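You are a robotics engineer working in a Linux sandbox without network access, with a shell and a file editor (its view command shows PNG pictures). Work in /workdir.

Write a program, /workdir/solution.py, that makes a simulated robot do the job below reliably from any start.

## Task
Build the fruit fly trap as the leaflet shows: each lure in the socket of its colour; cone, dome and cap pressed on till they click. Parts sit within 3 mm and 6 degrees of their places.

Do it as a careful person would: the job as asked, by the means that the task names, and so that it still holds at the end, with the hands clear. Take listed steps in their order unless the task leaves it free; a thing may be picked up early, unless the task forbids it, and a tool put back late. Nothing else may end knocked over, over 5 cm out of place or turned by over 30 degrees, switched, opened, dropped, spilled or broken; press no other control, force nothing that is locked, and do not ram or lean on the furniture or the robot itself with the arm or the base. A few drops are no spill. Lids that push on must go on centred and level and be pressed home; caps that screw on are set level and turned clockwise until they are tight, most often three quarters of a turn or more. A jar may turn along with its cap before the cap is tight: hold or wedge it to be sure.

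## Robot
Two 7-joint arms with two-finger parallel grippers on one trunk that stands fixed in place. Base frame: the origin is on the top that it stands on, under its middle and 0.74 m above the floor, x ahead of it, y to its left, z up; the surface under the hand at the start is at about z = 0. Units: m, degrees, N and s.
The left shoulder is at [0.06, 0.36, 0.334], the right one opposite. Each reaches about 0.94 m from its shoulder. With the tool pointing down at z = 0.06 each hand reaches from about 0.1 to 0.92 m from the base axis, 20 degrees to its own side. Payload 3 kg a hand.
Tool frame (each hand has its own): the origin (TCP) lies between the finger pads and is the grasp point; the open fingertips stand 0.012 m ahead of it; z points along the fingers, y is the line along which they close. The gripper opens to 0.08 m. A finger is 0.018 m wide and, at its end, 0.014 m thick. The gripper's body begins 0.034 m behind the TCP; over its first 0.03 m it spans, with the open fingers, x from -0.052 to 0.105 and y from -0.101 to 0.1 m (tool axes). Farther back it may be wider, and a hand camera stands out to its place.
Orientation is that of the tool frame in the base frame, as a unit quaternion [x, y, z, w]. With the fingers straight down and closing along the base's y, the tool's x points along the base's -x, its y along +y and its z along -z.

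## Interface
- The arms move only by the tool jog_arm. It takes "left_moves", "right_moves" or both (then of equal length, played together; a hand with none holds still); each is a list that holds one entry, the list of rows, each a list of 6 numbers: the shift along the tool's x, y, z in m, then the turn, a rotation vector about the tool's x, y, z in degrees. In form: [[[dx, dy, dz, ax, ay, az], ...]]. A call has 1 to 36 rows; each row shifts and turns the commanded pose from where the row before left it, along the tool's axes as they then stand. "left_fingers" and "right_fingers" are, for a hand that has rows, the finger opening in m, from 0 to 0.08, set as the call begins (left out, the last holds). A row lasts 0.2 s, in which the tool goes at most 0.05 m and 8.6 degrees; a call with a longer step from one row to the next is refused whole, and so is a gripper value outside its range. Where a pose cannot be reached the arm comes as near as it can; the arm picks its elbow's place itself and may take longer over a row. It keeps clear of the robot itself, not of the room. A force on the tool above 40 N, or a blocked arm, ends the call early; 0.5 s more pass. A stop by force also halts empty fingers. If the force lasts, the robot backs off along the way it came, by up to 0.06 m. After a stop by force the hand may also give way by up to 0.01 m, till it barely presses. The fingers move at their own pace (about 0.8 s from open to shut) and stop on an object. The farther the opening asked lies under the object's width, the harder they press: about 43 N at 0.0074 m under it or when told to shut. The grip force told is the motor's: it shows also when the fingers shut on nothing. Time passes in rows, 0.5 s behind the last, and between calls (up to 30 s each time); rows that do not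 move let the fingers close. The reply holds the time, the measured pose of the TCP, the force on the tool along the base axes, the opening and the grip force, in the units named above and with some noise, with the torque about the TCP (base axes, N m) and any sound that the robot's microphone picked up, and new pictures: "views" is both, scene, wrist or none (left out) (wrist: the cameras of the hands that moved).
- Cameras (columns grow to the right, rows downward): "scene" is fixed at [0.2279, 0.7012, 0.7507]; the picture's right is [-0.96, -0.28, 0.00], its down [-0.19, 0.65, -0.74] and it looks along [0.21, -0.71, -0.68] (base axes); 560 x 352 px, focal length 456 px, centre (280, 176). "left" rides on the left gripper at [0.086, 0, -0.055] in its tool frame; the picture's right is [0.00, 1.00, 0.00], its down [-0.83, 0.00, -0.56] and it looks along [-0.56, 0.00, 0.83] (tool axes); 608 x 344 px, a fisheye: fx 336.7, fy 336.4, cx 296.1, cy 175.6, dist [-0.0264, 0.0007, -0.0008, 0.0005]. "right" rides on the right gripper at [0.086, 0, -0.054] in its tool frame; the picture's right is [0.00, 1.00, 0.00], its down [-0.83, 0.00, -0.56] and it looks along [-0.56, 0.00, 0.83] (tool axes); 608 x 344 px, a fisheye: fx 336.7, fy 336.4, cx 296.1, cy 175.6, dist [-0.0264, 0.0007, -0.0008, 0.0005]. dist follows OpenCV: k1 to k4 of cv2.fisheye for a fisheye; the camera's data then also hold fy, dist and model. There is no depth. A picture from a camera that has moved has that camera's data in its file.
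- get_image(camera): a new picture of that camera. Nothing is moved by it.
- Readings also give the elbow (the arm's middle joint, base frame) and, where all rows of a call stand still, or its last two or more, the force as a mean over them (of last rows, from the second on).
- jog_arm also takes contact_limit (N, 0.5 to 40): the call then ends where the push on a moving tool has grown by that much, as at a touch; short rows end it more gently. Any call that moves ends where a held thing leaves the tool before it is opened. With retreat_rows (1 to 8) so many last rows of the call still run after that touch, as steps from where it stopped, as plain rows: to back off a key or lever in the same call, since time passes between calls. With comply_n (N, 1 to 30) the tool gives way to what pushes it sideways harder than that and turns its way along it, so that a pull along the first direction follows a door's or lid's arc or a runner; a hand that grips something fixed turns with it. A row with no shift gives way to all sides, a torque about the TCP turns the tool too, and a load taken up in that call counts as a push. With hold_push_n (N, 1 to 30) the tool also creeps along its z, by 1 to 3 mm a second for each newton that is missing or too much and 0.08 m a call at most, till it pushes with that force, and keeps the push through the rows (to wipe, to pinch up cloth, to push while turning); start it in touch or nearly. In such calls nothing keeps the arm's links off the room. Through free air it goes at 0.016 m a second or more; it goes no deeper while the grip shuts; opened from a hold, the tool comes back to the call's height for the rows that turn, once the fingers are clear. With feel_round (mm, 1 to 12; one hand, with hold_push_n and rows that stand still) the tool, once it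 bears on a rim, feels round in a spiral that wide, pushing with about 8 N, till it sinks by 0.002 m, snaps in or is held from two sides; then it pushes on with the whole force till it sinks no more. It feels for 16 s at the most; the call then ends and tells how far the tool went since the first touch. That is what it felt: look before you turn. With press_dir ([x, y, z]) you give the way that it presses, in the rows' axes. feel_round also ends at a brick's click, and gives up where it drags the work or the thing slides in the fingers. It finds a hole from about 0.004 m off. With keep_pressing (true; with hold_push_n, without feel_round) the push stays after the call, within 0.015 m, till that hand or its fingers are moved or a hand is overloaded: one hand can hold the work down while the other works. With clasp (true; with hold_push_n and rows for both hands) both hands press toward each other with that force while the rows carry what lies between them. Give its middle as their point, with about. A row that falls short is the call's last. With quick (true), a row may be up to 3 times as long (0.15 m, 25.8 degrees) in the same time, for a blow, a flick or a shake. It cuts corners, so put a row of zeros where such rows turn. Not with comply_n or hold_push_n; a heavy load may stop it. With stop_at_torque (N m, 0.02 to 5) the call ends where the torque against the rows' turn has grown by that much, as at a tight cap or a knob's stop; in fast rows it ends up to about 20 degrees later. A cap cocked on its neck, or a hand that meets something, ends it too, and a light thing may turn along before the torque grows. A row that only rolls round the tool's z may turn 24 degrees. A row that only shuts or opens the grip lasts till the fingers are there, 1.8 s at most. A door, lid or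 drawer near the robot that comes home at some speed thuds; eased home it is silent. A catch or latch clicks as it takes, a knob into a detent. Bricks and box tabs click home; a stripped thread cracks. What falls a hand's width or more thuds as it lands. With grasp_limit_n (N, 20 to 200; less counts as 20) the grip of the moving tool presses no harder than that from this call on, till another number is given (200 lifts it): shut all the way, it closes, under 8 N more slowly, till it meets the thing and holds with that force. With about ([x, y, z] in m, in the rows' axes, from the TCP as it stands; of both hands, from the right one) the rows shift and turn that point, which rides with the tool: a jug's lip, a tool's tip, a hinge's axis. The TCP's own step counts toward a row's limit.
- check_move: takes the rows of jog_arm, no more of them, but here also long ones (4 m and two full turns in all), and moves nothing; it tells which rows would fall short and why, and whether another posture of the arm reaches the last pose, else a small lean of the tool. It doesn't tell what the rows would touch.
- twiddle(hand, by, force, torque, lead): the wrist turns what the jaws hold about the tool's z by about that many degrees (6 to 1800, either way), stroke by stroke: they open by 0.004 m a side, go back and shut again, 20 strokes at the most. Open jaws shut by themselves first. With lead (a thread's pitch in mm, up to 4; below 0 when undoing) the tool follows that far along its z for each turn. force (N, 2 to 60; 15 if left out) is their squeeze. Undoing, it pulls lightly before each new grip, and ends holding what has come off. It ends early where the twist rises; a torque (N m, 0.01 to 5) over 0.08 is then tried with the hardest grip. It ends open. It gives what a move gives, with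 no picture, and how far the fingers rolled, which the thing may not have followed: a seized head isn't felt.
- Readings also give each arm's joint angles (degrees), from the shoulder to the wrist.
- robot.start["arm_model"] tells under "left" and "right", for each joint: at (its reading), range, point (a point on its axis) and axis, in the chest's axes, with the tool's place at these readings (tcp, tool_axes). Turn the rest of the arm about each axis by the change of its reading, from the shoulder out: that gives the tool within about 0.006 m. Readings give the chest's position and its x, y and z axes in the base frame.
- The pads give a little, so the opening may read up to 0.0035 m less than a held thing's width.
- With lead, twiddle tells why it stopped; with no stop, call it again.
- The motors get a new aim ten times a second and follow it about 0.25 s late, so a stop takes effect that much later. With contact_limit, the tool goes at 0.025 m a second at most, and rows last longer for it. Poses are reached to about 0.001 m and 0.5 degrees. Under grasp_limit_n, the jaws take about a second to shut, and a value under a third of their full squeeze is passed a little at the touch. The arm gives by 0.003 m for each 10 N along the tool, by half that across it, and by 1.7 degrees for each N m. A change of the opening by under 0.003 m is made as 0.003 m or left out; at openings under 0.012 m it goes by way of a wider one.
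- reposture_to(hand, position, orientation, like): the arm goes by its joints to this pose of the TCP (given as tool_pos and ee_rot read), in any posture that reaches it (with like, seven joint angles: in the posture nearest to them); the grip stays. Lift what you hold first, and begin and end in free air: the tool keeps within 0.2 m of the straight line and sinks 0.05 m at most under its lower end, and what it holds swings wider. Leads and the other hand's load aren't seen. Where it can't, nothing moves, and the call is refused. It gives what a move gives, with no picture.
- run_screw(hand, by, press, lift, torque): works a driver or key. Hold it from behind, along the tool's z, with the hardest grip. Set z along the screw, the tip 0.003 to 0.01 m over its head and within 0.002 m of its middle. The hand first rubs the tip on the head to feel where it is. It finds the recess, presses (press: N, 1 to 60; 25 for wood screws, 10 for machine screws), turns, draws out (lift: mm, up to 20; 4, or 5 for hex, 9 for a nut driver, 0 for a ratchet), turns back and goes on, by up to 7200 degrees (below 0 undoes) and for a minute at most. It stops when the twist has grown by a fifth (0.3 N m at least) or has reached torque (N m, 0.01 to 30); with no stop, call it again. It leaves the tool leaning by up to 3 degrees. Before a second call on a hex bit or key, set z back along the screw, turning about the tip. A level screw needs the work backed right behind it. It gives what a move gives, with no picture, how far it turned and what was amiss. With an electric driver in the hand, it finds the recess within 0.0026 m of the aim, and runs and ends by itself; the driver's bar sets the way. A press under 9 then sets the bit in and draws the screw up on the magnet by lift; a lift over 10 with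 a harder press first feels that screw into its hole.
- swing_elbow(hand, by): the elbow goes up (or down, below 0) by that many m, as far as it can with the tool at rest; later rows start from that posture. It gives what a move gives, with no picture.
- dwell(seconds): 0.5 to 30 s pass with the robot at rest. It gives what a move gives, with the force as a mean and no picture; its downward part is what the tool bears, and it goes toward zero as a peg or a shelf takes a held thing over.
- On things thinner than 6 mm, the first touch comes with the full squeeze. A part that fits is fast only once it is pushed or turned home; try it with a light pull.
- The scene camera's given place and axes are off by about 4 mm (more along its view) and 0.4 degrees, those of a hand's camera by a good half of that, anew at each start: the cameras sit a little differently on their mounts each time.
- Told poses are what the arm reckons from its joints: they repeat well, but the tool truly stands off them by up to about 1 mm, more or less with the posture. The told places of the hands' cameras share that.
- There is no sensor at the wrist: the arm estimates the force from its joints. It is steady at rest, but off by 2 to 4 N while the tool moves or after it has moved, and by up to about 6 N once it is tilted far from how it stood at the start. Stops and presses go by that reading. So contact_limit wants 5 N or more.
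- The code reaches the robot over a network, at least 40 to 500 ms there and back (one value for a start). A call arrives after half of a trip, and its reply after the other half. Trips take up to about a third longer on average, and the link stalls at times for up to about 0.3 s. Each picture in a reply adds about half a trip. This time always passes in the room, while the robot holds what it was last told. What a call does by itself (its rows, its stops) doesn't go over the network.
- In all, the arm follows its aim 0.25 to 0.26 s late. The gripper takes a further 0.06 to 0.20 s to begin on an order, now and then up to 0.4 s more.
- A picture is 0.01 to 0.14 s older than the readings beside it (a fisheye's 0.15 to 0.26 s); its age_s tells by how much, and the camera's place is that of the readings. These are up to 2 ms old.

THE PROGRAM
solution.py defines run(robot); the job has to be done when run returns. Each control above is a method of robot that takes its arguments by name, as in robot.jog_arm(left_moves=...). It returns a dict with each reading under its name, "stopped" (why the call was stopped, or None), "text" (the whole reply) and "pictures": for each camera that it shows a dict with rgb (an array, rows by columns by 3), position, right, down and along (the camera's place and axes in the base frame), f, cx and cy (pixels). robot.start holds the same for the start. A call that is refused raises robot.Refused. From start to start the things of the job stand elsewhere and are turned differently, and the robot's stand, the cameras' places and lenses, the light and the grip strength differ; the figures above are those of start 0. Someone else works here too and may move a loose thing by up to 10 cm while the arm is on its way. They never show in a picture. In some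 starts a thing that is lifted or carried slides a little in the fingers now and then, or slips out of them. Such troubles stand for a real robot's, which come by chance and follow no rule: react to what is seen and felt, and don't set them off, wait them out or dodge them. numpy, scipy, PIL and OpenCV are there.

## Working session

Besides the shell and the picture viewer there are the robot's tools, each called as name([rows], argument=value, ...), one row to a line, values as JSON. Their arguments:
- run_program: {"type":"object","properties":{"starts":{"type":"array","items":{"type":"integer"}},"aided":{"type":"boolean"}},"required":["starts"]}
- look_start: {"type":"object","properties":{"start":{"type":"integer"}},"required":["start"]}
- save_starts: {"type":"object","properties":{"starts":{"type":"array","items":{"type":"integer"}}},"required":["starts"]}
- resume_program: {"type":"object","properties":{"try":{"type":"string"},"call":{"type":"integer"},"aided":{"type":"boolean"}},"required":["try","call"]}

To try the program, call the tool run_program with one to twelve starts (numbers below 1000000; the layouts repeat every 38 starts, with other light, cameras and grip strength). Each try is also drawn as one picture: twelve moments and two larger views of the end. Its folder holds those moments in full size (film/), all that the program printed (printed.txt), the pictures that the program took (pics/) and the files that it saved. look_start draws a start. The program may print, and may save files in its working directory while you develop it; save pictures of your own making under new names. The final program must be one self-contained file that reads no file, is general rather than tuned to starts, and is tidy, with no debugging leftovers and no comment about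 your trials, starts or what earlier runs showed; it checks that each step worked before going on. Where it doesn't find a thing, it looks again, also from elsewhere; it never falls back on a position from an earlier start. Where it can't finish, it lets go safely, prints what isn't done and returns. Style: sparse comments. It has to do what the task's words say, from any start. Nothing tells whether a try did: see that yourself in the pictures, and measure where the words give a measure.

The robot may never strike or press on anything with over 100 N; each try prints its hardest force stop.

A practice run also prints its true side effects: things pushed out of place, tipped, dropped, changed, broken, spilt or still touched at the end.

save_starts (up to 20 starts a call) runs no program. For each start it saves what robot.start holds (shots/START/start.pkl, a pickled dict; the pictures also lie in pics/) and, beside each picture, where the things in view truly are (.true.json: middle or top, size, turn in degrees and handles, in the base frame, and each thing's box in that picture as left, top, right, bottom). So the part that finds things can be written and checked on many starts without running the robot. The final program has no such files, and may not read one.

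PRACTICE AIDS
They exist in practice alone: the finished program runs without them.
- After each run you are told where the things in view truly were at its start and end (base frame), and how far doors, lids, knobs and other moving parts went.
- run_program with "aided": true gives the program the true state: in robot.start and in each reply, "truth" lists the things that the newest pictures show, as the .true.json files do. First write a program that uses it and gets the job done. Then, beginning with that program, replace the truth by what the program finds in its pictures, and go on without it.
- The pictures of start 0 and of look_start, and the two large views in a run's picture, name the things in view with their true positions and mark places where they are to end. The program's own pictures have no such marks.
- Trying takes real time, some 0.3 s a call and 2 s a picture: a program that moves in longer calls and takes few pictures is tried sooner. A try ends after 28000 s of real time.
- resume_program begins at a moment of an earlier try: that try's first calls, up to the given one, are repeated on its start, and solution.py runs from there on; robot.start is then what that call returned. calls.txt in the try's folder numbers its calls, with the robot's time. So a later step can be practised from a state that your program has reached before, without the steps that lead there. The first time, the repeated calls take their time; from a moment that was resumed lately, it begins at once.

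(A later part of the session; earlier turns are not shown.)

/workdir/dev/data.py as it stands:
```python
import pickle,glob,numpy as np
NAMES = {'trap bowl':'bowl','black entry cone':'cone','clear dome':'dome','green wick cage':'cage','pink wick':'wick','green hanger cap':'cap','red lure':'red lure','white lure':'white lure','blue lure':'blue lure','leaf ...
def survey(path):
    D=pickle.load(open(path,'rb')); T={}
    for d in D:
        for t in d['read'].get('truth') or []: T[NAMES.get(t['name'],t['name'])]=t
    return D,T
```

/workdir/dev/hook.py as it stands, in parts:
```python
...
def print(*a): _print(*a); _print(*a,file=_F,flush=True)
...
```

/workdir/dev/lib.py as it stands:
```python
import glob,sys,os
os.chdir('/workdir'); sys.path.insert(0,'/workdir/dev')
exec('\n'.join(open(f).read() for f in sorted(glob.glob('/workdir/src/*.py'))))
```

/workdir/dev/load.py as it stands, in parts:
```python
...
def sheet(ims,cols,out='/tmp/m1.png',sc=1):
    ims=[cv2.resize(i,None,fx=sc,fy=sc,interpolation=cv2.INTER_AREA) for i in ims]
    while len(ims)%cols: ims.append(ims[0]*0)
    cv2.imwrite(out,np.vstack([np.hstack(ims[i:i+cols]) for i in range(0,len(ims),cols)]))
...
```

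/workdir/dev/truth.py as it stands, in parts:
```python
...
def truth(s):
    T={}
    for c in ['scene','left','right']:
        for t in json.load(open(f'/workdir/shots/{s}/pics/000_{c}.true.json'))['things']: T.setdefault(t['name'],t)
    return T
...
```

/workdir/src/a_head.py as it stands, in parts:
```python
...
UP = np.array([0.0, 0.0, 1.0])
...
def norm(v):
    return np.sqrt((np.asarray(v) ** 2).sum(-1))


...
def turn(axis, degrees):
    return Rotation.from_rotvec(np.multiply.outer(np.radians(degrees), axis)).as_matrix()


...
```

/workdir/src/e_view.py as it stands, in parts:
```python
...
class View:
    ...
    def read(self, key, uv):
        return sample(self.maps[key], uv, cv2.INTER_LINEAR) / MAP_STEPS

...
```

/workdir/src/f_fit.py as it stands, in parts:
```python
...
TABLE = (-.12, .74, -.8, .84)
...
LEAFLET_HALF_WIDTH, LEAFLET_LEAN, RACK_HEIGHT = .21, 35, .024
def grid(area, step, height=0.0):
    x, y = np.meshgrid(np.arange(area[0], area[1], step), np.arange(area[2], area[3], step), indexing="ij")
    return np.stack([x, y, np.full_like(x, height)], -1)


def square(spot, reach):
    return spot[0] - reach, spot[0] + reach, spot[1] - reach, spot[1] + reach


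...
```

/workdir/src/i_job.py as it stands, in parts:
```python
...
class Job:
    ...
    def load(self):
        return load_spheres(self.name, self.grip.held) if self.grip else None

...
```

```bash
cd /workdir && cat src/h_bench.py src/i_job.py
```

```text
# ---------------------------------------------------------------- what is on the table

ORDER = (CONE, *LURES, DOME, CAGE, WICK, CAP)
CLICKING = (CONE, DOME, CAP)
SURE_FIT, CLEAR_FIT, PROPPED_FIT, FAIR_FIT = 0.75, 0.6, 0.53, 0.45
# Until the table has been seen, all that may stand on it.
UNSEEN = [box([.62, 0, .13], [.22, .8, .14]), box([.4, 0, .06], [.5, .8, .06])]


class Bench:
    """Where the parts are, kept up to date from the pictures."""

    def __init__(self):
        self.loose, self.seated, self.boxes, self.leaflet = {}, [], UNSEEN, []

    def base(self):
        return TRAP if DOME in self.seated else BOWL

    def seat(self, name):
        return seat_of(name, self.loose[self.base()])

    def mark_seated(self, name):
        self.loose.pop(name, None)
        self.seated.append(name)
        if name == DOME:
            self.loose[TRAP] = self.loose.pop(BOWL)

    def things(self, *without):
        showing = [name for name in self.seated if DOME not in self.seated or SEAT[name] > SEAT[DOME]]
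        things = {**self.loose, **{name: self.seat(name) for name in showing}}
        return {name: pose for name, pose in things.items() if name not in without}

    def shade(self, views, name, held=(), bare=False):
        """Marks in the views what other things hide."""
        things = [] if bare else [*self.things(name).items(), *held]
        clouds = [box_points(*b) for b in self.leaflet] + [cloud for thing in things for cloud in part_points(*thing)]
        for view in views:
            view.shade(clouds)
        return views

    def nearest(self, views, name):
        return self.shade(best_views(views, middle(name, self.loose[name]), 8), name)

    def survey(self, views):
        """Finds all that stands on the table, and how the cameras sit."""
        self.leaflet = find_leaflet(views)
        for names, rounds in (((BOWL, DOME, CAP, CAGE, WICK, RED, BLUE), 4), ((CONE, WHITE), 2)):
            for name in names:
                fit = seek(self.shade(views, name), name)
                if fit.score > .3:
                    self.loose[name] = fit.pose
            calibrate(views, self.loose, self.nearest, rounds)
        self.boxes = self.leaflet + find_racks(self.shade(views, None), self.loose)
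        for name in list(self.loose):
            if refine(self.nearest(views, name), name, self.loose[name], reaches=(4,)).score < FAIR_FIT:
                del self.loose[name]

    def confirm(self, name, views, held=()):
        """Finds the part again at or near its last place; tells whether it was found."""
        last, veiled = self.loose[name], DOME in dict(held)
        self.shade(views, name, () if veiled else held, last.propped)
        fit = refine(views, RIM if veiled else name, last, ANYWHERE / 3 if last.propped else ON_TABLE)
        if fit.score < CLEAR_FIT or name in (CAP, CONE) and lean_of(last) > 45:
            found = seek(self.shade(views, name, held), name, square(middle(name, last), .14))
            if found.score > max(fit.score + .1, CLEAR_FIT):
                fit = found
        if fit.score < FAIR_FIT:
            return False
        self.loose[name] = fit.pose
        return True

    def locate(self, name, views):
        """Finds a lost part on the table, in its seat or caught on the trap; tells whether it was found."""
        fits = [seek(self.shade(views, name), name)]
        if fits[0].score < SURE_FIT and name in ORDER and self.base() in self.loose:
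            near = best_views(self.shade(views, name, bare=True), self.seat(name).foot)
            if len(near) > 2:
                self.confirm(self.base(), near)
                if name not in CLICKING and self.sits(name, near):
                    self.mark_seated(name)
                    return True
                base, near = self.loose[self.base()], self.shade(near, name, bare=True)
                fits.append(seek_propped(near, name, square(base.foot, .12)))
                if name in (CONE, *LURES):
                    fits.append(seek(near, name, square(base.foot, .06), BOWL_FLOOR))
                    fits[-1].score += .1
        fit = max(fits, key=lambda f: f.score)
        found = fit.score > (SURE_FIT if len(views) < 3 else PROPPED_FIT if fit.pose.propped else CLEAR_FIT)
        if found:
            self.loose[name] = fit.pose
        return found

    def sits(self, name, views):
        """Whether the views show the part down in its seat."""
        seat, (radius, height) = self.seat(name), OUTLINE[name][-1]
        for view in views:
            view.shade([])
        fit = refine(views, name, seat, IN_SEAT, reaches=(10, 7, 5, 4))
        if fit.score > FAIR_FIT:
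            rays = unit(seat.at(height) - [view.p for view in views])
            return norm(np.cross(rays, fit.pose.foot - seat.foot)).max() < .004
        return vote(views, COLOUR[name], (seat.at(height) + .8 * radius * CIRCLE)[None]).mean() > .4

    def follow_others(self, view, name):
        """Notices other parts in the view that are no longer where they were."""
        for part, pose in list(self.loose.items()):
            X = core_points(part, pose)[None]
            if part != name and self.shade([view], part)[0].find(X, COLOUR[part])[1].mean() > .9:
                if vote([view], "wood", X).mean() > .5:
                    found = seek([view], part, square(middle(part, pose), .14))
                    if found.score > CLEAR_FIT:
                        self.loose[part] = found.pose


# ---------------------------------------------------------------- the job

# Tool poses (x, y, yaw, pitch) from which the right hand sees its half of the table.
SURVEY = [(.30, -.16, -70, -10), (.30, -.56, -60, -12), (.37, -.36, 0, -8), (.32, -.06, 0, -8),
          (.36, -.1, 170, -10), (.40, -.36, -170, -10), (.34, -.56, 130, -10)]
SURVEY_HEIGHT, SEARCH_HEIGHT = 0.34, 0.26
LET_GO = {**dict.fromkeys(ORDER, 0.0), CAGE: .0075, WICK: .0105}  # how far above its seat the fingers leave a part
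# A part that stops higher than this above its seat is caught on an edge.
CAUGHT = {**dict.fromkeys(ORDER, .009), CONE: .006, DOME: .0055, CAP: .012, CAGE: .02, WICK: .02}
PROBES = [np.zeros(3)] + [radius * turn(UP, angle)[:, 0]
                          for radius, step in ((.0015, 60), (.003, 30)) for angle in range(0, 360, step)]
TOUCH = 7  # N
LURE_HEAD = 0.0152  # a narrower grip is on a lure's shaft


class Stuck(Exception):
    """The job cannot be finished."""


class Setback(Exception):
    """A step went wrong and has to be planned anew."""


class Job:
    def __init__(self, robot):
        self.arms, self.bench, self.rng = Arms(robot), Bench(), np.random.default_rng(0)
        self.hand = None  # the hand at work; the other one is parked
        self.name, self.grip = None, None  # what it holds, and how
        self.shunned = {hand: [] for hand in HANDS}
        self.last_seen, self.shifted = {}, []

    # Moving about

    def obstacles(self, hand, *without, parked=False):
        posture = PARKED if parked else self.arms.posture(other(hand))
        return Obstacles(self.bench.things(*without), self.bench.boxes, robot_spheres(other(hand), posture, .08),
                         self.shunned[hand])

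    def surroundings(self, name):
        return {hand: self.obstacles(hand, name, parked=True) for hand in HANDS}

    def load(self):
        return load_spheres(self.name, self.grip.held) if self.grip else None

    def held(self):
        return self.grip.held.into_base(*self.arms.pose(self.hand))

    def check_hold(self):
        if self.grip:
            self.last_seen[self.name] = self.held().foot
            if self.arms.dropped or abs(self.arms.opening(self.hand) - self.grip.width) > .006:
                self.grip = None
                raise Setback(f"the {self.name} left the fingers")

    def travel(self, goal, hand=None):
        hand, barred = hand or self.hand, []
        for _ in range(6):
            start = self.arms.posture(hand)
            route = find_route(hand, self.obstacles(hand), start, goal, self.arms.opening(hand), self.load(),
                               self.rng, barred)
            for q in route or []:
                arrived = self.arms.hop(hand, q)
                self.check_hold()
                if not arrived:
                    barred.append((start, q))
                    break
                start = q
            else:
                if route:
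                    return
        raise Setback(f"the {hand} arm found no way")

    def use(self, hand):
        if self.hand not in (hand, None):
            self.travel(PARKED)
        self.hand = hand

    # Looking

    def view_from(self, p, R):
        near = self.arms.posture(self.hand)[None]
        obstacles = self.obstacles(self.hand)
        (q,), (cost,) = best_postures(self.hand, obstacles, p[None], R[None], near, load=self.load())
        if cost > 25 or obstacles.hand_gap(p[None], R[None], .08, self.load())[0] < .02:
            return []
        self.travel(q)
        return [self.arms.look(self.hand, fingers=.08)]

    def sweep(self, hand, twist=0):
        self.use(hand)
        side = MIRROR[hand][1]
        return [view for x, y, yaw, pitch in SURVEY for view in self.view_from(
            np.array([x, y * side, SURVEY_HEIGHT]), hand_down(yaw * side + twist, pitch))]

    def survey(self):
        for hand in HANDS:
            self.arms.jog(hand, max(0, SURVEY_HEIGHT + .02 - self.arms.pose(hand)[0][2]) * UP, step=.04)
        self.travel(PARKED, "right")
        self.bench.survey(self.sweep("left") + self.sweep("right"))

    def outlook(self, spot):
        """Yields views of the spot and of the trap from all sides, then of the whole table."""
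        spots = [] if spot is None else [spot]
        base = self.bench.loose.get(self.bench.base())
        if base and all(norm((spot - base.foot)[:2]) > .08 for spot in spots):
            spots.append(base.foot)
        for hand, spot in product((self.hand, other(self.hand)), spots):
            self.use(hand)
            across = self.arms.pose(hand)[1][:, 1]
            for twist in (0, 60, 120, -60, -120, 180):
                R = hand_down(np.degrees(np.arctan2(-across[0], across[1])) + twist)
                p = np.array([*spot[:2], SEARCH_HEIGHT]) + .08 * R[:, 0]
                p[0] = np.clip(p[0], .2, .5)
                yield self.view_from(p, R)
        for twist in (0, 45, -45):
            for hand in (self.hand, other(self.hand)):
                yield self.sweep(hand, twist)

    def search(self, name, spot=None):
        p, R = self.arms.pose(self.hand)
        if p[2] < .2 and self.obstacles(self.hand).hand_gap(p[None] + LIFT * UP, R[None], .03)[0] > .005:
            self.arms.jog(self.hand, LIFT * UP)
        views = []
        for more in self.outlook(spot):
            views += more
            if more and len(views) > 1 and self.bench.locate(name, views):
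                return
        raise Stuck(f"the {name} is nowhere to be seen")

    def sight(self, name, view, way=None):
        """Updates a part's place from the view, or searches for it; tells whether it was where it should be."""
        last, holding = self.bench.loose[name], bool(self.grip)
        if self.bench.confirm(name, [view], [(self.name, self.held())] if holding else []):
            pose = self.bench.loose[name]
            return norm(pose.foot - last.foot) < .008 and angle_between(pose.axis, last.axis) < 10
        if way:
            self.shunned[way.hand].append(way.tool())  # the next approach is from another side
        if holding:
            self.put_away()
        self.search(name, last.foot)
        if holding:
            raise Setback(f"the {name} was not to be seen")
        return False

    def check_grip(self):
        """Measures how the held part sits in the fingers; returns the view."""
        view = self.arms.look(self.hand)
        self.check_hold()
        view.shade([])
        tool = self.arms.pose(self.hand)
        self.grip.held = refine_held(view, self.name, self.held(), *tool).pose.into_tool(*tool)
        return view

    # Handling

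    def pick(self, name, take):
        """Grasps and lifts the part; tells whether it was still where the plan has it."""
        self.use(take.hand)
        hand, arms, bench, grip = self.hand, self.arms, self.bench, take.grip
        bench.loose[name] = take.pose
        self.travel(take.behind)
        view = arms.look(hand, fingers=take.opening)
        if not self.sight(name, view, take):
            return False
        bench.follow_others(view, name)
        pose = bench.loose[name]
        p, R = grip.tool_near(pose, take.R)
        depths = [p - short * R[:, 2] for short in ((0, .004, .008) if abs(grip.held.axis[2]) < .9 else (0,))]
        goal = next((at for at in depths if arms.can_reach(hand, (at, R), (at + LIFT * UP, R))), None)
        if goal is not None and not arms.move(hand, p - .04 * R[:, 2], R):
            if arms.move(hand, goal, step=.005, contact_limit=TOUCH + 1):
                arms.jog(hand, .0015 * UP)
        if goal is None or norm(arms.pose(hand)[0] - goal) > .004:
            self.shunned[hand].append((p, R))
            arms.move(hand, p - HOVER * R[:, 2])
            raise Setback(f"the hand did not get down to the {name}")
        arms.jog(hand, rest=5, fingers=0, grasp_limit_n=25 if name == WICK else 200)
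        view = arms.look(hand)
        if not (.008 if grip.doubt else grip.width - .005) < arms.opening(hand) < grip.width + .005:
            self.shunned[hand].append((p, R))
            self.let_go(take.opening)
            raise Setback(f"the fingers missed the {name}")
        if name in LURES and arms.opening(hand) < LURE_HEAD and not grip.doubt and grip.width > LURE_HEAD + .001:
            bench.loose[name] = flipped(name, pose)
            self.let_go(take.opening)
            raise Setback(f"the {name} is the other way round")
        view.shade([])
        pose = swung(bench.loose.pop(name), p, R) if grip.doubt else bench.loose.pop(name)
        pose = refine([view], name, pose, JUST_GRASPED, pose.foot, (10, 7, 5, 4, 4)).pose
        self.name, self.grip, arms.dropped = name, Grip(pose.into_tool(*arms.pose(hand)), arms.opening(hand)), False
        arms.jog(hand, LIFT * UP, step=.015)
        self.check_hold()
        return True

    def let_go(self, opening):
        self.grip = None
        self.arms.jog(self.hand, rest=3, fingers=opening)
        self.arms.jog(self.hand, -HOVER * self.arms.pose(self.hand)[1][:, 2], step=.015)

    def way_to(self, poses, height, margin):
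        way, = reaches(self.hand, self.obstacles(self.hand), [self.grip], poses, height, margin,
                       near=self.arms.posture(self.hand))
        return way

    def line_up(self, pose):
        self.arms.move(self.hand, *self.grip.tool_near(pose, self.arms.pose(self.hand)[1]), step=.015)

    def steer(self, foot, step=.005):
        """Moves the held part's foot there unless it touches something; tells whether it did."""
        return self.arms.jog(self.hand, foot - self.held().foot, step=step, rest=2, contact_limit=TOUCH)

    def set_down(self, pose):
        name = self.name
        way = self.way_to([raised(pose, .004)], LIFT / 2, RELEASE_MARGIN)
        if way.hand is None:
            raise Setback(f"the hand cannot set the {name} down there")
        self.travel(way.above)
        self.check_grip()
        self.line_up(raised(pose, .012))
        self.steer(pose.foot - .002 * UP, .0015)
        self.check_hold()
        self.bench.loose[name] = pose if lean_of(pose) > 50 else resting(name, middle(name, pose))
        self.let_go(self.grip.width + PICK_MARGIN)
        self.sight(name, self.arms.look(self.hand))

    def put_away(self):
        """Leaves the held part on a free spot of the table."""
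        way = plan_leave(self.name, self.grip, self.hand, self.obstacles(self.hand), [spot for _, spot in self.shifted],
                         self.arms.posture(self.hand))
        if way.hand is None:
            raise Stuck(f"there is no room to set the {self.name} down")
        self.set_down(way.pose)

    def make_room(self, name):
        """Shifts a part that cannot be fitted from where it is, or else a neighbour that is in the way."""
        loose, before = self.bench.loose, [part for part, _ in self.shifted]
        apart = {part: norm(middle(part, loose[part]) - middle(name, loose[name])) for part in loose if part in ORDER}
        for part in sorted(apart, key=lambda part: apart[part] + before.count(part)):
            take = plan_shift(part, loose[part], self.surroundings(part)) if apart[part] < .16 else Reach()
            if take.hand:
                self.shifted.append((part, middle(part, loose[part])))
                return self.pick(part, take) and self.put_away()
        raise Stuck(f"no hand can get at the {name}")

    # Fitting a part

    def over_seat(self, height):
        return raised(self.bench.seat(self.name), height - SEAT[self.name])

    def above_seat(self):
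        return self.held().foot[2] - SEAT[self.name]

    def aim(self):
        """Brings the held part right over its seat, by sight of both."""
        name, arms = self.name, self.arms
        for _ in range(5):
            seat = self.over_seat(SEAT[name] + LET_GO[name] + .004)
            way = self.way_to([seat], OVER[name] - SEAT[name], RELEASE_MARGIN)
            if way.hand is None:
                raise Setback(f"the hand cannot bring the {name} to its seat")
            self.travel(way.above)
            before = self.held()
            if self.sight(self.bench.base(), self.check_grip(), way) and norm(self.held().foot - before.foot) < .005:
                down = self.grip.tool_near(self.over_seat(SEAT[name]), arms.pose(self.hand)[1])
                if arms.can_reach(self.hand, down):
                    return self.line_up(self.over_seat(OVER[name]))
                self.shunned[self.hand].append(down)
        raise Setback(f"the {name} could not be lined up with its seat")

    def probe(self, offset):
        """Lowers the part gently, a little off the aim; tells whether it got past the mouth of its seat."""
        name = self.name
        for gap in (.01, .006, .003):
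            self.steer(self.over_seat(MOUTH[name] + gap).foot + offset)
        self.steer(self.over_seat(SEAT[name] + LET_GO[name]).foot + offset, .002)
        self.check_hold()
        if self.above_seat() < CAUGHT[name]:
            return True
        self.arms.jog(self.hand, max(.004, MOUTH[name] + .01 - self.held().foot[2]) * UP, step=.005)
        return False

    def clicked(self):
        return any("snap" in sound or "click" in sound for sound in self.arms.sounds)

    def press(self, idle):
        """Pushes harder step by step until the part clicks or is down; tells whether it may be let go."""
        name, arms = self.name, self.arms
        for _ in range(28):
            home = self.clicked() if name in CLICKING else self.above_seat() < LET_GO[name] + .0015
            if home or arms.force(self.hand)[2] - idle > (35 if name in CLICKING else 12) or self.above_seat() < -.004:
                break
            if arms.jog(self.hand, -.0015 * UP, rest=2):
                break
        arms.jog(self.hand, max(0, arms.force(self.hand)[2] - idle) * GIVE * UP, rest=2)
        self.check_hold()
        return name not in CLICKING or self.clicked()

    def insert(self):
        name, arms, bench = self.name, self.arms, self.bench
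        for count in (1, 7, len(PROBES)):
            self.aim()
            arms.sounds.clear()
            idle = arms.force(self.hand)[2]
            if any(self.probe(offset) for offset in PROBES[:count]) and self.press(idle):
                break
            arms.jog(self.hand, (OVER[name] - self.held().foot[2]) * UP, step=.01)
        else:
            self.shunned[self.hand].append(self.grip.tool_near(bench.seat(name), arms.pose(self.hand)[1]))
            raise Setback(f"the {name} did not go home")
        bench.mark_seated(name)
        self.let_go(self.grip.width + RELEASE_MARGIN)
        view = arms.look(self.hand)
        self.sight(bench.base(), view)
        if name not in CLICKING and not bench.sits(name, [view]):
            bench.seated.remove(name)
            raise Setback(f"the {name} does not sit in its place")

    def advance(self, name):
        """Takes the part one step closer to its seat."""
        bench = self.bench
        if self.grip:
            self.put_away()
        for part in (bench.base(), *ORDER):
            if part not in bench.loose and part not in bench.seated:
                return self.search(part, self.last_seen.get(part))
        seat = raised(bench.seat(name), LET_GO[name] + .004)
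        cost, take, leave = plan_move(name, bench.loose[name], seat, OVER[name] - SEAT[name], self.surroundings(name))
        if not np.isfinite(cost):
            self.make_room(name)
        elif self.pick(name, take):
            self.set_down(leave.pose) if leave else self.insert()

    def build(self):
        self.survey()
        for name in ORDER:
            for _ in range(30):
                try:
                    self.advance(name)
                except Setback as setback:
                    print(f"Trying again: {setback}.")
                if name in self.bench.seated:
                    break
            else:
                raise Stuck(f"the {name} could not be fitted")

    def finish(self):
        """Sets down what is still held and takes the hand away."""
        with suppress(Setback, Stuck):
            if self.grip:
                self.put_away()
        if self.grip:
            self.steer(self.held().foot * [1, 1, 0])
            self.let_go(self.grip.width + PICK_MARGIN)
        with suppress(Setback):
            self.travel(PARKED, self.hand or "right")


def run(robot):
    job = Job(robot)
    try:
        job.build()
    except (Setback, Stuck, robot.Refused) as reason:
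        missing = [name for name in ORDER if name not in job.bench.seated]
        print(f"Not fitted: {', '.join(missing)}, because {reason}.")
    job.finish()
```

```bash
cd /workdir && ls -la /tmp/leaf*.pkl /tmp/s69.pkl; cat dev/t42.py dev/truth.py dev/tplan.py dev/t44.py dev/load.py; cat dev/hook.py
```

```text
-rw-r--r-- 1 agent agent 14446005 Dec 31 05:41 /tmp/leaf0.pkl
-rw-r--r-- 1 agent agent 14446007 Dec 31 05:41 /tmp/leaf1.pkl
-rw-r--r-- 1 agent agent     2987 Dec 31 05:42 /tmp/s69.pkl
import sys; A=sys.argv[1:]
exec(open('/workdir/dev/load.py').read())
F=sorted(glob.glob('/workdir/runs/0[23][0-9]_*/pics.pkl'))
seen={}
for f in F:
    if '027_' not in f: seen[f.split('start')[1].split('/')[0]]=f
out={}
for f in list(seen.values())[int(A[0])::2]:
    run=f.split('/')[-2]; D=[d for d in pickle.load(open(f,'rb')) if d['tag']=='survey']
    for d in D: d['pic']['rgb']=cv2.imdecode(d['pic']['rgb'],1)
    V=[view_of(d,np.zeros(6)) for d in D]
    if len(V)<10: continue
    points=grid(TABLE,.005,.004)
    out[run]=(vote(V,'pale',points).astype(np.float32),vote(V,'wood',points).astype(np.float32))
pickle.dump(out,open('/tmp/leaf%s.pkl'%A[0],'wb')); print(len(out))
import json,pickle,numpy as np
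def truth(s):
    T={}
    for c in ['scene','left','right']:
        for t in json.load(open(f'/workdir/shots/{s}/pics/000_{c}.true.json'))['things']: T.setdefault(t['name'],t)
    return T
def start(s): return pickle.load(open(f'/workdir/shots/{s}/start.pkl','rb'))
exec(open('/workdir/dev/load.py').read())
from truth import truth
import time
def leaflet_boxes(t):
    flat=turn(UP,t['yaw']+90); foot=np.array([*t['centre'][:2],0])+flat@[-.0965,0,0]; face=flat@turn([0,1,0],LEAFLET_LEAN); W=LEAFLET_HALF_WIDTH
    return [box(foot+face@[.012,0,.161],[.015,W+.004,.166],face),box(foot+flat@[.1,0,0],[.1,W+.006,.004],flat),box(foot+flat@[.15,0,.045],[.05,W+.004,.045],flat),box(foot+flat@[.175,0,.11],[.025,W+.004,.11],flat)]
def layout(s):
    T={NAMES.get(n):t for n,t in truth(s).items()}
    return {n:tpose(T[n]) for n in PARTS if n in T}, leaflet_boxes(T['leaflet']) if 'leaflet' in T else []
def obst(P,B,n): return {h:Obstacles({m:p for m,p in P.items() if m!=n},B,robot_spheres(HANDS[h=='left'],PARKED,.08)) for h in HANDS}
if __name__=='__main__':
  for s in map(int,sys.argv[1:]):
    P,B=layout(s); out=[]; t=time.time()
    if BOWL not in P: print(s,'no bowl'); continue
    bowl=P[BOWL]
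    for n in (CONE,RED,WHITE,BLUE,DOME,CAGE,WICK,CAP):
        seat=seat_of(n,bowl); rs=raised(seat,LET_GO[n]+.004)
        if n in P:
            txt=n[:4]
            for k in range(4):
                c,take,leave=plan_move(n,P[n],rs,OVER[n]-SEAT[n],obst(P,B,n))
                if take is None or not np.isfinite(c): txt+=' FAIL%s'%P[n].foot[:2]; break
                txt+=' %s%d:%.0f'%(take.hand[0],round(np.degrees(np.arctan2(take.grip.held.axis[0],-take.grip.held.axis[2]))),c)
                if leave is None: break
                P[n]=leave.pose; txt+='>'
            out.append(txt)
        P[n]=seat
    print(s,bowl.foot[:2],'%.0fs'%(time.time()-t),' | '.join(out),flush=True)
exec(open('/workdir/dev/load.py').read())
import time
P,B=pickle.load(open('/tmp/s69.pkl','rb')); P={n:Pose(*p) for n,p in P.items()}
name=DOME
O={h:Obstacles({m:p for m,p in P.items() if m!=name},B,robot_spheres(other(h),PARKED,.08)) for h in HANDS}
seat=raised(seat_of(name,P[BOWL]),.004)
c,take,leave=plan_move(name,P[name],seat,OVER[name]-SEAT[name],O); h=take.hand
print(c,h,take.R.round(2),leave and leave.pose,np.degrees(take.above).round())
load=load_spheres(name,take.grip.held); o=O[h]
way,=reaches(h,o,[take.grip],[seat],OVER[name]-SEAT[name],RELEASE_MARGIN,near=take.above)
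p,R=take.tool()
for rise in (0,.03,.06,.09,.12,.16,.2,.25,.3):
    pp=(p+rise*UP)[None]; q,cc=best_postures(h,o,pp,R[None],take.above[None],1.0,load)
    print(rise,'hand %.3f with load %.3f'%(o.hand_gap(pp,R[None],.045)[0],o.hand_gap(pp,R[None],.045,load)[0]),cc.round(1),o.arm_gap(h,q,load).round(3))
for s in range(3):
    t=time.time(); r=find_route(h,o,take.above,way.above,.045,load,np.random.default_rng(s)); print(r and len(r),time.time()-t)
exec(open('/workdir/dev/lib.py').read())
from data import *
def rd_q(r,h): return np.radians(READING_SIGN*np.array(r[h+'_joint angles'])+READING_ZERO)
def rd_pose(r,h): return np.array(r[h+'_tool_pos']), Rotation.from_quat(r[h+'_ee_rot']).as_matrix()
FEET=np.array([(0.06,s*.36,z,r) for s in (-1,1) for z,r in ((.03,.074),(.1,.062))]+[(0,0,.03,.05),(0,0,.07,.05)]+[(*POST.at(t),.02) for t in np.arange(0,.5,.025)])
def mkview(pic,r,h,mount):
    o='left' if h=='right' else 'right'; C,Rr=robot_spheres(o,rd_q(r,o),.08)
    own=LINK_OF<=4
    sph=(np.vstack([C,link_centres(h,rd_q(r,h))[0][own],FEET[:,:3]]),np.r_[Rr,LINK_BALLS[own,3],FEET[:,3]])
    return View(pic,mount,sph,finger_points(*rd_pose(r,h),r[h+'_grip_width']))
def load_survey(f):
    D,T=survey(f); M={h:np.zeros(6) for h in HANDS}
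    return [mkview(d['pic'],d['read'],d['cam'],M[d['cam']]) for d in D if d['cam']!='scene'],T,M
def load_shot(f,mount=None):
    d=pickle.load(open(f,'rb')); r=d['read']; h=min(HANDS,key=lambda h:norm(d['pic']['position']-np.array(r[h+'_tool_pos'])))
    return mkview(d['pic'],r,h,np.zeros(6) if mount is None else mount[h]),{NAMES.get(t['name']):t for t in r.get('truth') or []},h,r
View.rgb=property(lambda v: np.exp(v.maps["tone"]/MAP_STEPS)-40)
PAL=dict(wood=(40,70,110),yellow=(0,255,255),black=(255,0,160),pale=(255,255,255),green=(0,255,0),pink=(200,120,255),red=(0,0,255),blue=(255,80,0))
def classim(v):
    im=sum(v.maps[c][...,None]/MAP_STEPS*np.array(PAL[c]) for c in PAL); im[v.depth<8]*=.5; return im.astype(np.uint8)
def sheet(ims,cols,out='/tmp/m1.png',sc=1):
    ims=[cv2.resize(i,None,fx=sc,fy=sc,interpolation=cv2.INTER_AREA) for i in ims]
    while len(ims)%cols: ims.append(ims[0]*0)
    cv2.imwrite(out,np.vstack([np.hstack(ims[i:i+cols]) for i in range(0,len(ims),cols)]))
def tpose(t):
    return Pose(np.array(t['centre'])-UP*t['size'][2]/2,yaw=t['yaw'])
def overlay(v,name,pose,reach=4,zoom=3,half=None):
    X,out,off,hit,cn=match(v,name,pose,reach); X,out,off,hit=(a[cn>.5] for a in (X,out,off,hit)); c=v.project(middle(name,pose)); uv=v.project(X)
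    if half is None: half=int(np.abs(uv-c).max()+12) if len(uv) else 40
    z=300/(2*half); A=np.array([[z,0,150-z*c[0]],[0,z,150-z*c[1]]]); im=cv2.warpAffine(np.clip(v.rgb[:,:,::-1]*1.3,0,255).astype(np.uint8),A,(300,300),flags=cv2.INTER_CUBIC)
    px=norm(X-v.p)/v.focal[0]; uv2=v.project(X+(px*off)[:,None]*out)
    for a,b,h in zip(uv,uv2,hit):
        a=(a-c)*z+150; b=(b-c)*z+150
        if h: cv2.line(im,tuple(a.round().astype(int)),tuple(b.round().astype(int)),(0,0,255),1)
        cv2.circle(im,tuple(a.round().astype(int)),1,(255,255,0) if h else (255,0,255),-1)
    return im[::-1,::-1].copy()
def shader(parts):
    def shade(views,name):
        near=best_views(views,middle(name,parts[name]),8)
        for v in near: v.shade([c for n,p in parts.items() if n!=name and not(n==BOWL and norm(p.foot-parts[name].foot)<.07) for c in part_points(n,p)])
        return near
    return shade
PARTS=(BOWL,DOME,CAP,CAGE,CONE,WICK,RED,WHITE,BLUE)
def load_pics(run):
    D=pickle.load(open(f'/workdir/runs/{run}/pics.pkl','rb'))
    for d in D: d['pic']['rgb']=cv2.imdecode(d['pic']['rgb'],1)
    return D
def view_of(d,mount=None): return mkview(d['pic'],d['read'],d['cam'],d['mount'] if mount is None else mount)
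def truth_of(d): return {NAMES.get(t['name']):t for t in d['read'].get('truth') or []}
def bench_of(d):
    b=Bench(); b.loose={n:Pose(*p) for n,p in d['loose'].items()}; b.seated=d['seated']; return b
def held_of(d): return {d["name"]:Pose(*d["held"]).into_base(*rd_pose(d["read"],d["cam"]))} if d["held"] else {}
def draw(v,name,pose,reach=4,im=None,z=2):
    if im is None: im=cv2.resize(np.clip(v.rgb[:,:,::-1]*1.3,0,255).astype(np.uint8),None,fx=z,fy=z,interpolation=cv2.INTER_CUBIC)
    X,out,off,hit,cn=match(v,name,pose,reach); uv=v.project(X); px=norm(X-v.p)/v.focal[0]; uv2=v.project(X+(px*off)[:,None]*out)
    for a,b,h,c in zip((uv+.5)*z-.5,(uv2+.5)*z-.5,hit,cn):
        if h: cv2.line(im,tuple(a.round().astype(int)),tuple(b.round().astype(int)),(0,0,255),1)
        cv2.circle(im,tuple(a.round().astype(int)),1,(255,255,0) if h else (255,0,255) if c>.5 else (90,90,90),-1)
    return im


# ---- development logging
import pickle, time as _time
_NAMES = {'trap bowl':'bowl','black entry cone':'cone','clear dome':'dome','green wick cage':'cage','pink wick':'wick','green hanger cap':'cap','red lure':'red lure','white lure':'white lure','blue lure':'blue lure'}
_T={}; _S={'n':0,'pics':[],'tag':'','job':None}
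def _pitch(g): return 'E' if abs(g.held.axis[1])>.95 else '%d%s'%(round(np.degrees(np.arctan2(g.held.axis[0],-g.held.axis[2]))),' skew %.0f doubt %.1f'%(np.degrees(np.arcsin(g.held.axis[1])),g.doubt) if g.doubt else '')
def _mm(v): return np.round(np.array(v)*1000,1).tolist()
_print=print; _F=open('log.txt','w')
def print(*a): _print(*a); _print(*a,file=_F,flush=True)
def _log(*a): _print('[%d %.0f]'%(_S['n'],_S['job'].arms.reading['time']),*a,file=_F,flush=True)
_note=Arms.note
def note(self,r):
    _S['n']+=1
    for t in r.get('truth') or []:
        n=_NAMES.get(t['name'])
        if n:
            o=_T.get(n); _T[n]=t
            if o and norm(np.array(o['centre'])-t['centre'])>.004 and n!=_S['job'].name: _log('   TRUTH moved',n,o['centre'],t['centre'],t['tilt'])
    x=_note(self,r)
    j=_S['job']
    if j.grip and j.name in _T and any(_NAMES.get(t['name'])==j.name for t in r.get('truth') or []):
        p,R=self.pose(j.hand); c=R.T@(np.array(_T[j.name]['centre'])-p)
        if _S.get('c') is None: _S['c']=c; _S['t0']=r['time']
        elif norm(c-_S['c'])>.003: _log('   SLIDE',j.name,_S['tag'],'after %.1f s'%(r['time']-_S['t0']),_mm(c-_S['c']),'w',self.opening(j.hand)); _S['c']=c
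    elif not j.grip: _S['c']=None
    extra=[(l[:16] if 'as much as was asked' in l else l[:220]) for l in r['text'].split('\n') if not l.startswith(('left_','right_','chest','time','left joints','right joints','stops so far','head pan')) and 'picture' not in l and l.strip()]
    extra=[l for l in extra if not l.startswith(('stopped in row','heard: snap')) or 'left the' in l]
    st=[l for l in r['text'].split('\n') if l.startswith('stops so far')]
    if st and st!=_S.get('st'): _S['st']=st; _log('   FORCE STOP',_S['tag'],[l[:150] for l in r['text'].split('\n') if 'stop' in l or 'force' in l or 'width' in l])
    if extra: _log('   ..',extra)
    if r.get('pictures'):
        j=_S['job']
        for h,pic in r['pictures'].items():
            _S['pics'].append(dict(n=_S['n'],tag=_S['tag'],cam=h,pic={**pic,'rgb':cv2.imencode('.png',pic['rgb'])[1]},read={k:v for k,v in r.items() if k!='pictures'},mount=self.mounts[h].copy(),name=j.name,
               held=(j.grip.held.foot,j.grip.held.axis) if j.grip else None,loose={n:(p.foot,p.axis,p.yaw) for n,p in j.bench.loose.items()},seated=list(j.bench.seated)))
    return x
Arms.note=note
def _err(n,pose):
    t=_T.get(BOWL if n==TRAP else n)
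    if not t: return ''
    c=pose.at(t['size'][2]/2 if t['tilt']<5 else BULK[n][-1][3]/2)
    return 'err %s tilt %d/%.1f'%(_mm(c-t['centre']),t['tilt'],angle_between(pose.axis,UP))+(' yaw %.1f'%((pose.yaw-t['yaw']+180)%360-180) if n==BOWL else '')
def _wrap(cls,f,after=None,before=None):
    g=getattr(cls,f)
    def w(self,*a,**k):
        old=_S['tag']
        if cls is Job: _S['tag']=f
        if before: before(self,*a)
        try: r=g(self,*a,**k)
        finally: _S['tag']=old
        if after: after(self,r,*a)
        return r
    setattr(cls,f,w)
_refine=refine
def refine(v,n,*a,**k):
    f=_refine(v,n,*a,**k); _S['score']=f.score; return f
_seek=seek
def seek(v,n,*a,**k):
    f=_seek(v,n,*a,**k)
    if _S['tag']!='survey': _log('   seek',n,len(v),'%.2f'%f.score,f.pose.foot.round(3),f.pose.axis.round(2),_err(n,f.pose))
    return f
_sp=seek_propped
def seek_propped(v,n,*a,**k):
    f=_sp(v,n,*a,**k); _log('   propped',n,len(v),'%.2f'%f.score,f.pose.foot.round(3),f.pose.axis.round(2),_err(n,f.pose)); return f
_wrap(Job,'survey',lambda j,r:_log('survey',{h:_mm(m) for h,m in j.arms.mounts.items()},'boxes',len(j.bench.boxes),'missing',[n for n in (BOWL,)+ORDER if n not in j.bench.loose],'; '.join(n+' '+_err(n,p) for n,p in j.bench.loose.items() if _T.get(n) and norm(middle(n,p)[:2]-_T[n]['centre'][:2])>.002)))
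_wrap(Bench,'confirm',lambda b,r,n,*a:_log('  confirm',n,r,'%.2f'%_S['score'],b.loose[n].foot.round(4),_err(n,b.loose[n])))
_wrap(Job,'pick',before=lambda j,n,t:_log('=== pick',n,t.hand,'pitch %s cost %.1f'%(_pitch(t.grip),t.cost),'lean %.0f'%lean_of(t.pose),'at',middle(n,t.pose).round(3)))
_rh=refine_held
def refine_held(v,n,pose,p,R):
    f=_rh(v,n,pose,p,R); j=_S['job']
    _log('  held w %.1f'%(j.arms.opening(j.hand)*1000),_err(n,pose),'| seen %.2f'%f.score,'d',_mm(f.pose.foot-pose.foot),'%.1f'%angle_between(f.pose.axis,pose.axis),_err(n,f.pose))
    return f
_wrap(Bench,'sits',lambda b,r,n,*a:r or _log('  NOT SITTING',n,'%.2f'%_S['score']))
_wrap(Job,'search',before=lambda j,n,*a:_log('search',n))
_wrap(Job,'set_down',before=lambda j,p,*a:_log('set_down',p.foot.round(3),p.axis.round(2)))
_wrap(Job,'aim'); _wrap(Job,'insert',lambda j,r:_log('  done',j.name,[(_T[n]['centre'],_T[n]['tilt'],_T[n]['foot_top_z']) for n in (j.name,BOWL) if n in _T]))
_jog=Arms.jog
_S['trace']=[]
def jog(self,hand,*a,**k):
    r=_jog(self,hand,*a,**k); j=_S['job']
    if j.grip and _S['tag'] in('probe','press'): _S['trace'].append('%.1f%s F%.0f%s'%(j.above_seat()*1000,_mm((j.held().foot-j.bench.seat(j.name).foot)[:2]),self.force(hand)[2],'!'*r))
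    return r
Arms.jog=jog
def _tr(k):
    def f(j,r,*a): _log('    ',k,r,' '.join(_S['trace']).replace(', ',',')); _S['trace'].clear()
    return f
_wrap(Job,'probe',_tr('probe')); _wrap(Job,'press',_tr('press'))
_hop=Arms.hop
def hop(self,hand,q,splits=2):
    if splits<2: _log('   split hop',splits)
    r=_hop(self,hand,q,splits)
    if not r: _log('   hop failed',splits)
    return r
Arms.hop=hop
_cr=Arms.can_reach
def can_reach(self,*a):
    r=_cr(self,*a); _S['n']+=1
    if not r: _log('   CANNOT REACH')
    return r
Arms.can_reach=can_reach
_init=Job.__init__
def init(self,robot): _init(self,robot); _S['job']=self
Job.__init__=init
_run=run
def run(robot):
    try: _run(robot)
    finally:
        for d in _S['pics']: pass
        pickle.dump(_S['pics'],open('pics.pkl','wb')); _log('end cpu %.0f'%_time.process_time())
```

```bash
cd /workdir && cat > dev/t45.py <<'E'
exec(open('/workdir/dev/load.py').read())
from truth import truth
M={**pickle.load(open('/tmp/leaf0.pkl','rb')),**pickle.load(open('/tmp/leaf1.pkl','rb'))}
ks=sorted(M,key=lambda k:int(k.split('start')[1]))
ims=[]
for k in ks:
    s=int(k.split('start')[1])
    if s in (69,31,50,51,52,53,54,55,56,57,58,59):
        p,w=M[k]; im=(np.dstack([p+w*.15,p+w*.3,p+w*.5]).clip(0,1)*255).astype(np.uint8)[::-1,::-1].copy()
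        cv2.putText(im,str(s),(5,160),0,.6,(0,255,0),1); ims.append(im)
sheet(ims,4)
L=[]
for s in range(38):
    T={NAMES.get(n):t for n,t in truth(s).items()}
    if 'leaflet' in T: t=T['leaflet']; L.append((s,*t['centre'],t['yaw']))
print(np.array(L).round(3)); print(t)
print(ks)
E
cd dev && python t45.py
```

```text
[[ 0.00e+00  6.59e-01  1.42e-01  1.33e-01 -9.40e+01]
 [ 1.00e+00  6.47e-01  4.44e-01  1.33e-01 -8.40e+01]
 [ 2.00e+00  6.53e-01  7.20e-02  1.33e-01 -8.40e+01]
 [ 3.00e+00  6.41e-01  3.38e-01  1.33e-01 -8.00e+01]
 [ 4.00e+00  6.32e-01  1.79e-01  1.33e-01 -9.10e+01]
 [ 5.00e+00  6.45e-01 -2.00e-03  1.33e-01 -8.90e+01]
 [ 6.00e+00  6.28e-01  3.13e-01  1.33e-01 -9.10e+01]
 [ 7.00e+00  6.07e-01  1.74e-01  1.33e-01 -9.20e+01]
 [ 8.00e+00  6.21e-01  2.25e-01  1.33e-01 -9.70e+01]
 [ 9.00e+00  5.64e-01  2.79e-01  1.33e-01 -9.30e+01]
 [ 1.00e+01  6.16e-01  1.45e-01  1.33e-01 -8.60e+01]
 [ 1.10e+01  6.57e-01  1.83e-01  1.33e-01 -9.30e+01]
 [ 1.20e+01  6.30e-01  2.40e-01  1.33e-01 -8.40e+01]
 [ 1.30e+01  6.43e-01  1.40e-02  1.33e-01 -8.60e+01]
 [ 1.40e+01  6.50e-01  5.20e-02  1.33e-01 -8.40e+01]
 [ 1.50e+01  5.99e-01  8.30e-02  1.33e-01 -9.10e+01]
 [ 1.60e+01  6.47e-01  1.02e-01  1.33e-01 -8.30e+01]
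 [ 1.70e+01  6.46e-01 -1.20e-02  1.33e-01 -1.00e+02]
 [ 1.80e+01  5.61e-01  2.67e-01  1.33e-01 -9.00e+01]
 [ 1.90e+01  6.16e-01  1.54e-01  1.33e-01 -8.90e+01]
 [ 2.00e+01  6.29e-01  3.08e-01  1.33e-01 -7.70e+01]
 [ 2.10e+01  6.37e-01  2.31e-01  1.33e-01 -8.10e+01]
 [ 2.20e+01  6.65e-01  2.06e-01  1.33e-01 -8.70e+01]
 [ 2.30e+01  6.63e-01  3.98e-01  1.33e-01 -9.10e+01]
 [ 2.40e+01  6.18e-01  1.40e-01  1.33e-01 -8.90e+01]
 [ 2.50e+01  6.70e-01  1.15e-01  1.33e-01 -9.00e+01]
 [ 2.60e+01  6.62e-01  2.29e-01  1.33e-01 -9.40e+01]
 [ 2.70e+01  6.21e-01  4.53e-01  1.33e-01 -9.50e+01]
 [ 2.80e+01  6.65e-01  4.20e-02  1.33e-01 -9.10e+01]
 [ 2.90e+01  6.50e-01  2.86e-01  1.33e-01 -8.90e+01]
 [ 3.00e+01  6.72e-01 -1.00e-03  1.33e-01 -9.30e+01]
 [ 3.10e+01  5.69e-01  5.20e-02  1.33e-01 -8.80e+01]
 [ 3.20e+01  6.55e-01  1.97e-01  1.33e-01 -8.80e+01]
 [ 3.30e+01  5.63e-01 -2.50e-02  1.33e-01 -9.00e+01]
 [ 3.40e+01  6.07e-01  1.97e-01  1.33e-01 -9.50e+01]
 [ 3.50e+01  5.19e-01  3.82e-01  1.33e-01 -7.70e+01]
 [ 3.60e+01  5.91e-01  3.39e-01  1.33e-01 -9.30e+01]
 [ 3.70e+01  6.55e-01  6.70e-02  1.33e-01 -9.20e+01]]
{'name': 'leaflet', 'centre': [0.655, 0.067, 0.133], 'size': [0.42, 0.193, 0.265], 'yaw': -92.0, 'tilt': 0, 'foot_top_z': [0.0, 0.265], 'box': [279, 31, 429, 205]}
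['025_start0', '020_start1', '023_start2', '025_start3', '021_start4', '025_start5', '021_start6', '025_start9', '021_start10', '021_start12', '025_start13', '020_start14', '020_start15', '020_start16', '021_start17', '021_start18', '020_start19', '021_start20', '021_start21', '025_start22', '021_start23', '021_start25', '022_start26', '022_start27', '022_start28', '022_start29', '022_start30', '022_start31', '022_start32', '022_start33', '022_start34', '022_start35', '025_start36', '025_start37', '024_start38', '024_start40', '024_start41', '024_start43', '024_start44', '024_start45', '024_start46', '024_start47', '024_start48', '024_start49', '028_start50', '026_start51', '026_start52', '026_start53', '026_start54', '026_start55', '026_start56', '026_start57', '026_start58', '026_start59', '028_start60', '028_start61', '028_start62', '028_start63', '028_start64', '028_start65', '028_start66', '028_start67', '028_start68', '030_start69']
```

View /tmp/m1.png

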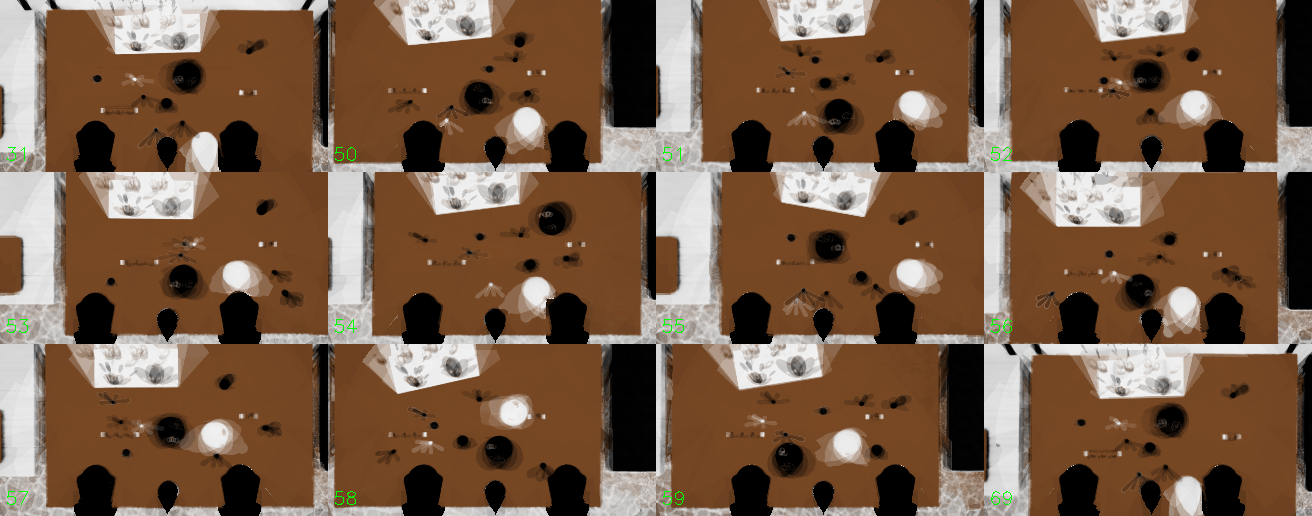

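```bash
cd /workdir && cat > dev/t46.py <<'E'
exec(open('/workdir/dev/load.py').read())
from truth import truth
M={**pickle.load(open('/tmp/leaf0.pkl','rb')),**pickle.load(open('/tmp/leaf1.pkl','rb'))}
ks=sorted(M,key=lambda k:int(k.split('start')[1]))
step=.005; points=grid(TABLE,step,.004); offsets=grid(square((0,0),.3001),step)
def scores(pale,wood,v):
    pale=pale.astype(float)**3; wood=wood.astype(float); out=[]
    for heading in np.arange(-45,46,1.5):
        back,along,_=np.moveaxis(offsets@turn(UP,heading),-1,0)
        width=np.abs(along)-LEAFLET_HALF_WIDTH
        strips=[(pale,(back>0)&(back<.025)&(width<0)),(wood,(back<0)&(back>-.025)&(width<0))]
        if v==0: strips+=[(1-pale,(back>0)&(back<.015)&(width>0)&(width<.025))]
        if v==1: strips+=[(wood,(back>0)&(back<.015)&(width>0)&(width<.025))]
        if v==2: strips+=[(1-pale,(back>0)&(back<.015)&(width>0)&(width<.025)),(wood,(back>0)&(back<.03)&(width>.025)&(width<.07))]
        if v==3: strips+=[(wood,(back>0)&(back<.02)&(width>0)&(width<.025)),(wood,(back>0.01)&(back<.04)&(width>.025)&(width<.07))]
        out.append(np.prod([cv2.filter2D(votes,-1,s/s.sum()) for votes,s in strips],0))
    return np.array(out)
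for v in range(4):
    R=[]
    for k in ks:
        s=int(k.split('start')[1]); t={NAMES.get(n):t for n,t in truth(s%38).items()}['leaflet']
        flat=turn(UP,t['yaw']+90); foot=np.array([*t['centre'][:2],0])+flat@[-.0965,0,0]
        S=scores(*M[k],v); near=norm((points-foot)[...,:2])<.08
        St=S*near; i=np.unravel_index(St.argmax(),S.shape); e=flat.T@(points[i[1:]]-foot)
        R.append((s,St.max(),(S*~near).max(),e[0]*1000,e[1]*1000,-45+1.5*i[0]-t['yaw']-90))
    R=np.array(R); print('variant',v,'true min',R[:,1].min().round(3),'false max',R[:,2].max().round(3),'err max',np.abs(R[:,3:]).max(0).round(1))
    print(R[np.argsort(R[:,1]-R[:,2])[:5]].round(2))
E
cd dev && time python t46.py
```

```text
variant 0 true min 0.283 false max 0.484 err max [6.4 9.8 2. ]
[[ 6.90e+01  4.50e-01  4.80e-01 -2.68e+00 -3.54e+00 -5.00e-01]
 [ 1.60e+01  2.80e-01  2.10e-01 -1.24e+00 -9.00e-02  5.00e-01]
 [ 3.10e+01  5.50e-01  4.70e-01 -2.68e+00 -3.54e+00 -5.00e-01]
 [ 3.50e+01  4.60e-01  3.70e-01 -4.00e-02 -2.90e-01  5.00e-01]
 [ 4.70e+01  4.60e-01  3.60e-01 -2.42e+00 -4.18e+00  0.00e+00]]
variant 1 true min 0.209 false max 0.388 err max [ 9.1 25.8  3. ]
[[35.    0.35  0.33 -5.28 21.45 -2.5 ]
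 [47.    0.35  0.32 -3.99 25.78 -3.  ]
 [ 9.    0.39  0.35 -3.99 25.78 -3.  ]
 [16.    0.21  0.16 -1.24 -0.09  0.5 ]
 [32.    0.42  0.37 -3.68 -3.51 -0.5 ]]
variant 2 true min 0.223 false max 0.325 err max [ 6.4 26.3  2.5]
[[35.    0.32  0.27 -4.16 26.32 -2.5 ]
 [47.    0.35  0.27 -2.94  5.8  -1.5 ]
 [16.    0.22  0.14 -0.63  4.87  0.5 ]
 [ 9.    0.39  0.29 -2.94  5.8  -1.5 ]
 [49.    0.4   0.27 -0.73  1.91  0.  ]]
variant 3 true min 0.166 false max 0.25 err max [10.7 37.2  4.5]
[[35.    0.24  0.21 -6.78 37.19 -4.  ]
 [47.    0.24  0.2  -4.25 30.77 -4.5 ]
 [16.    0.17  0.12 -1.24 -0.09  0.5 ]
 [ 9.    0.27  0.22 -8.72 20.52 -3.  ]
 [49.    0.29  0.2  -5.73  1.65  0.  ]]
real	3m7.627s
user	3m5.329s
sys	0m0.187s
```

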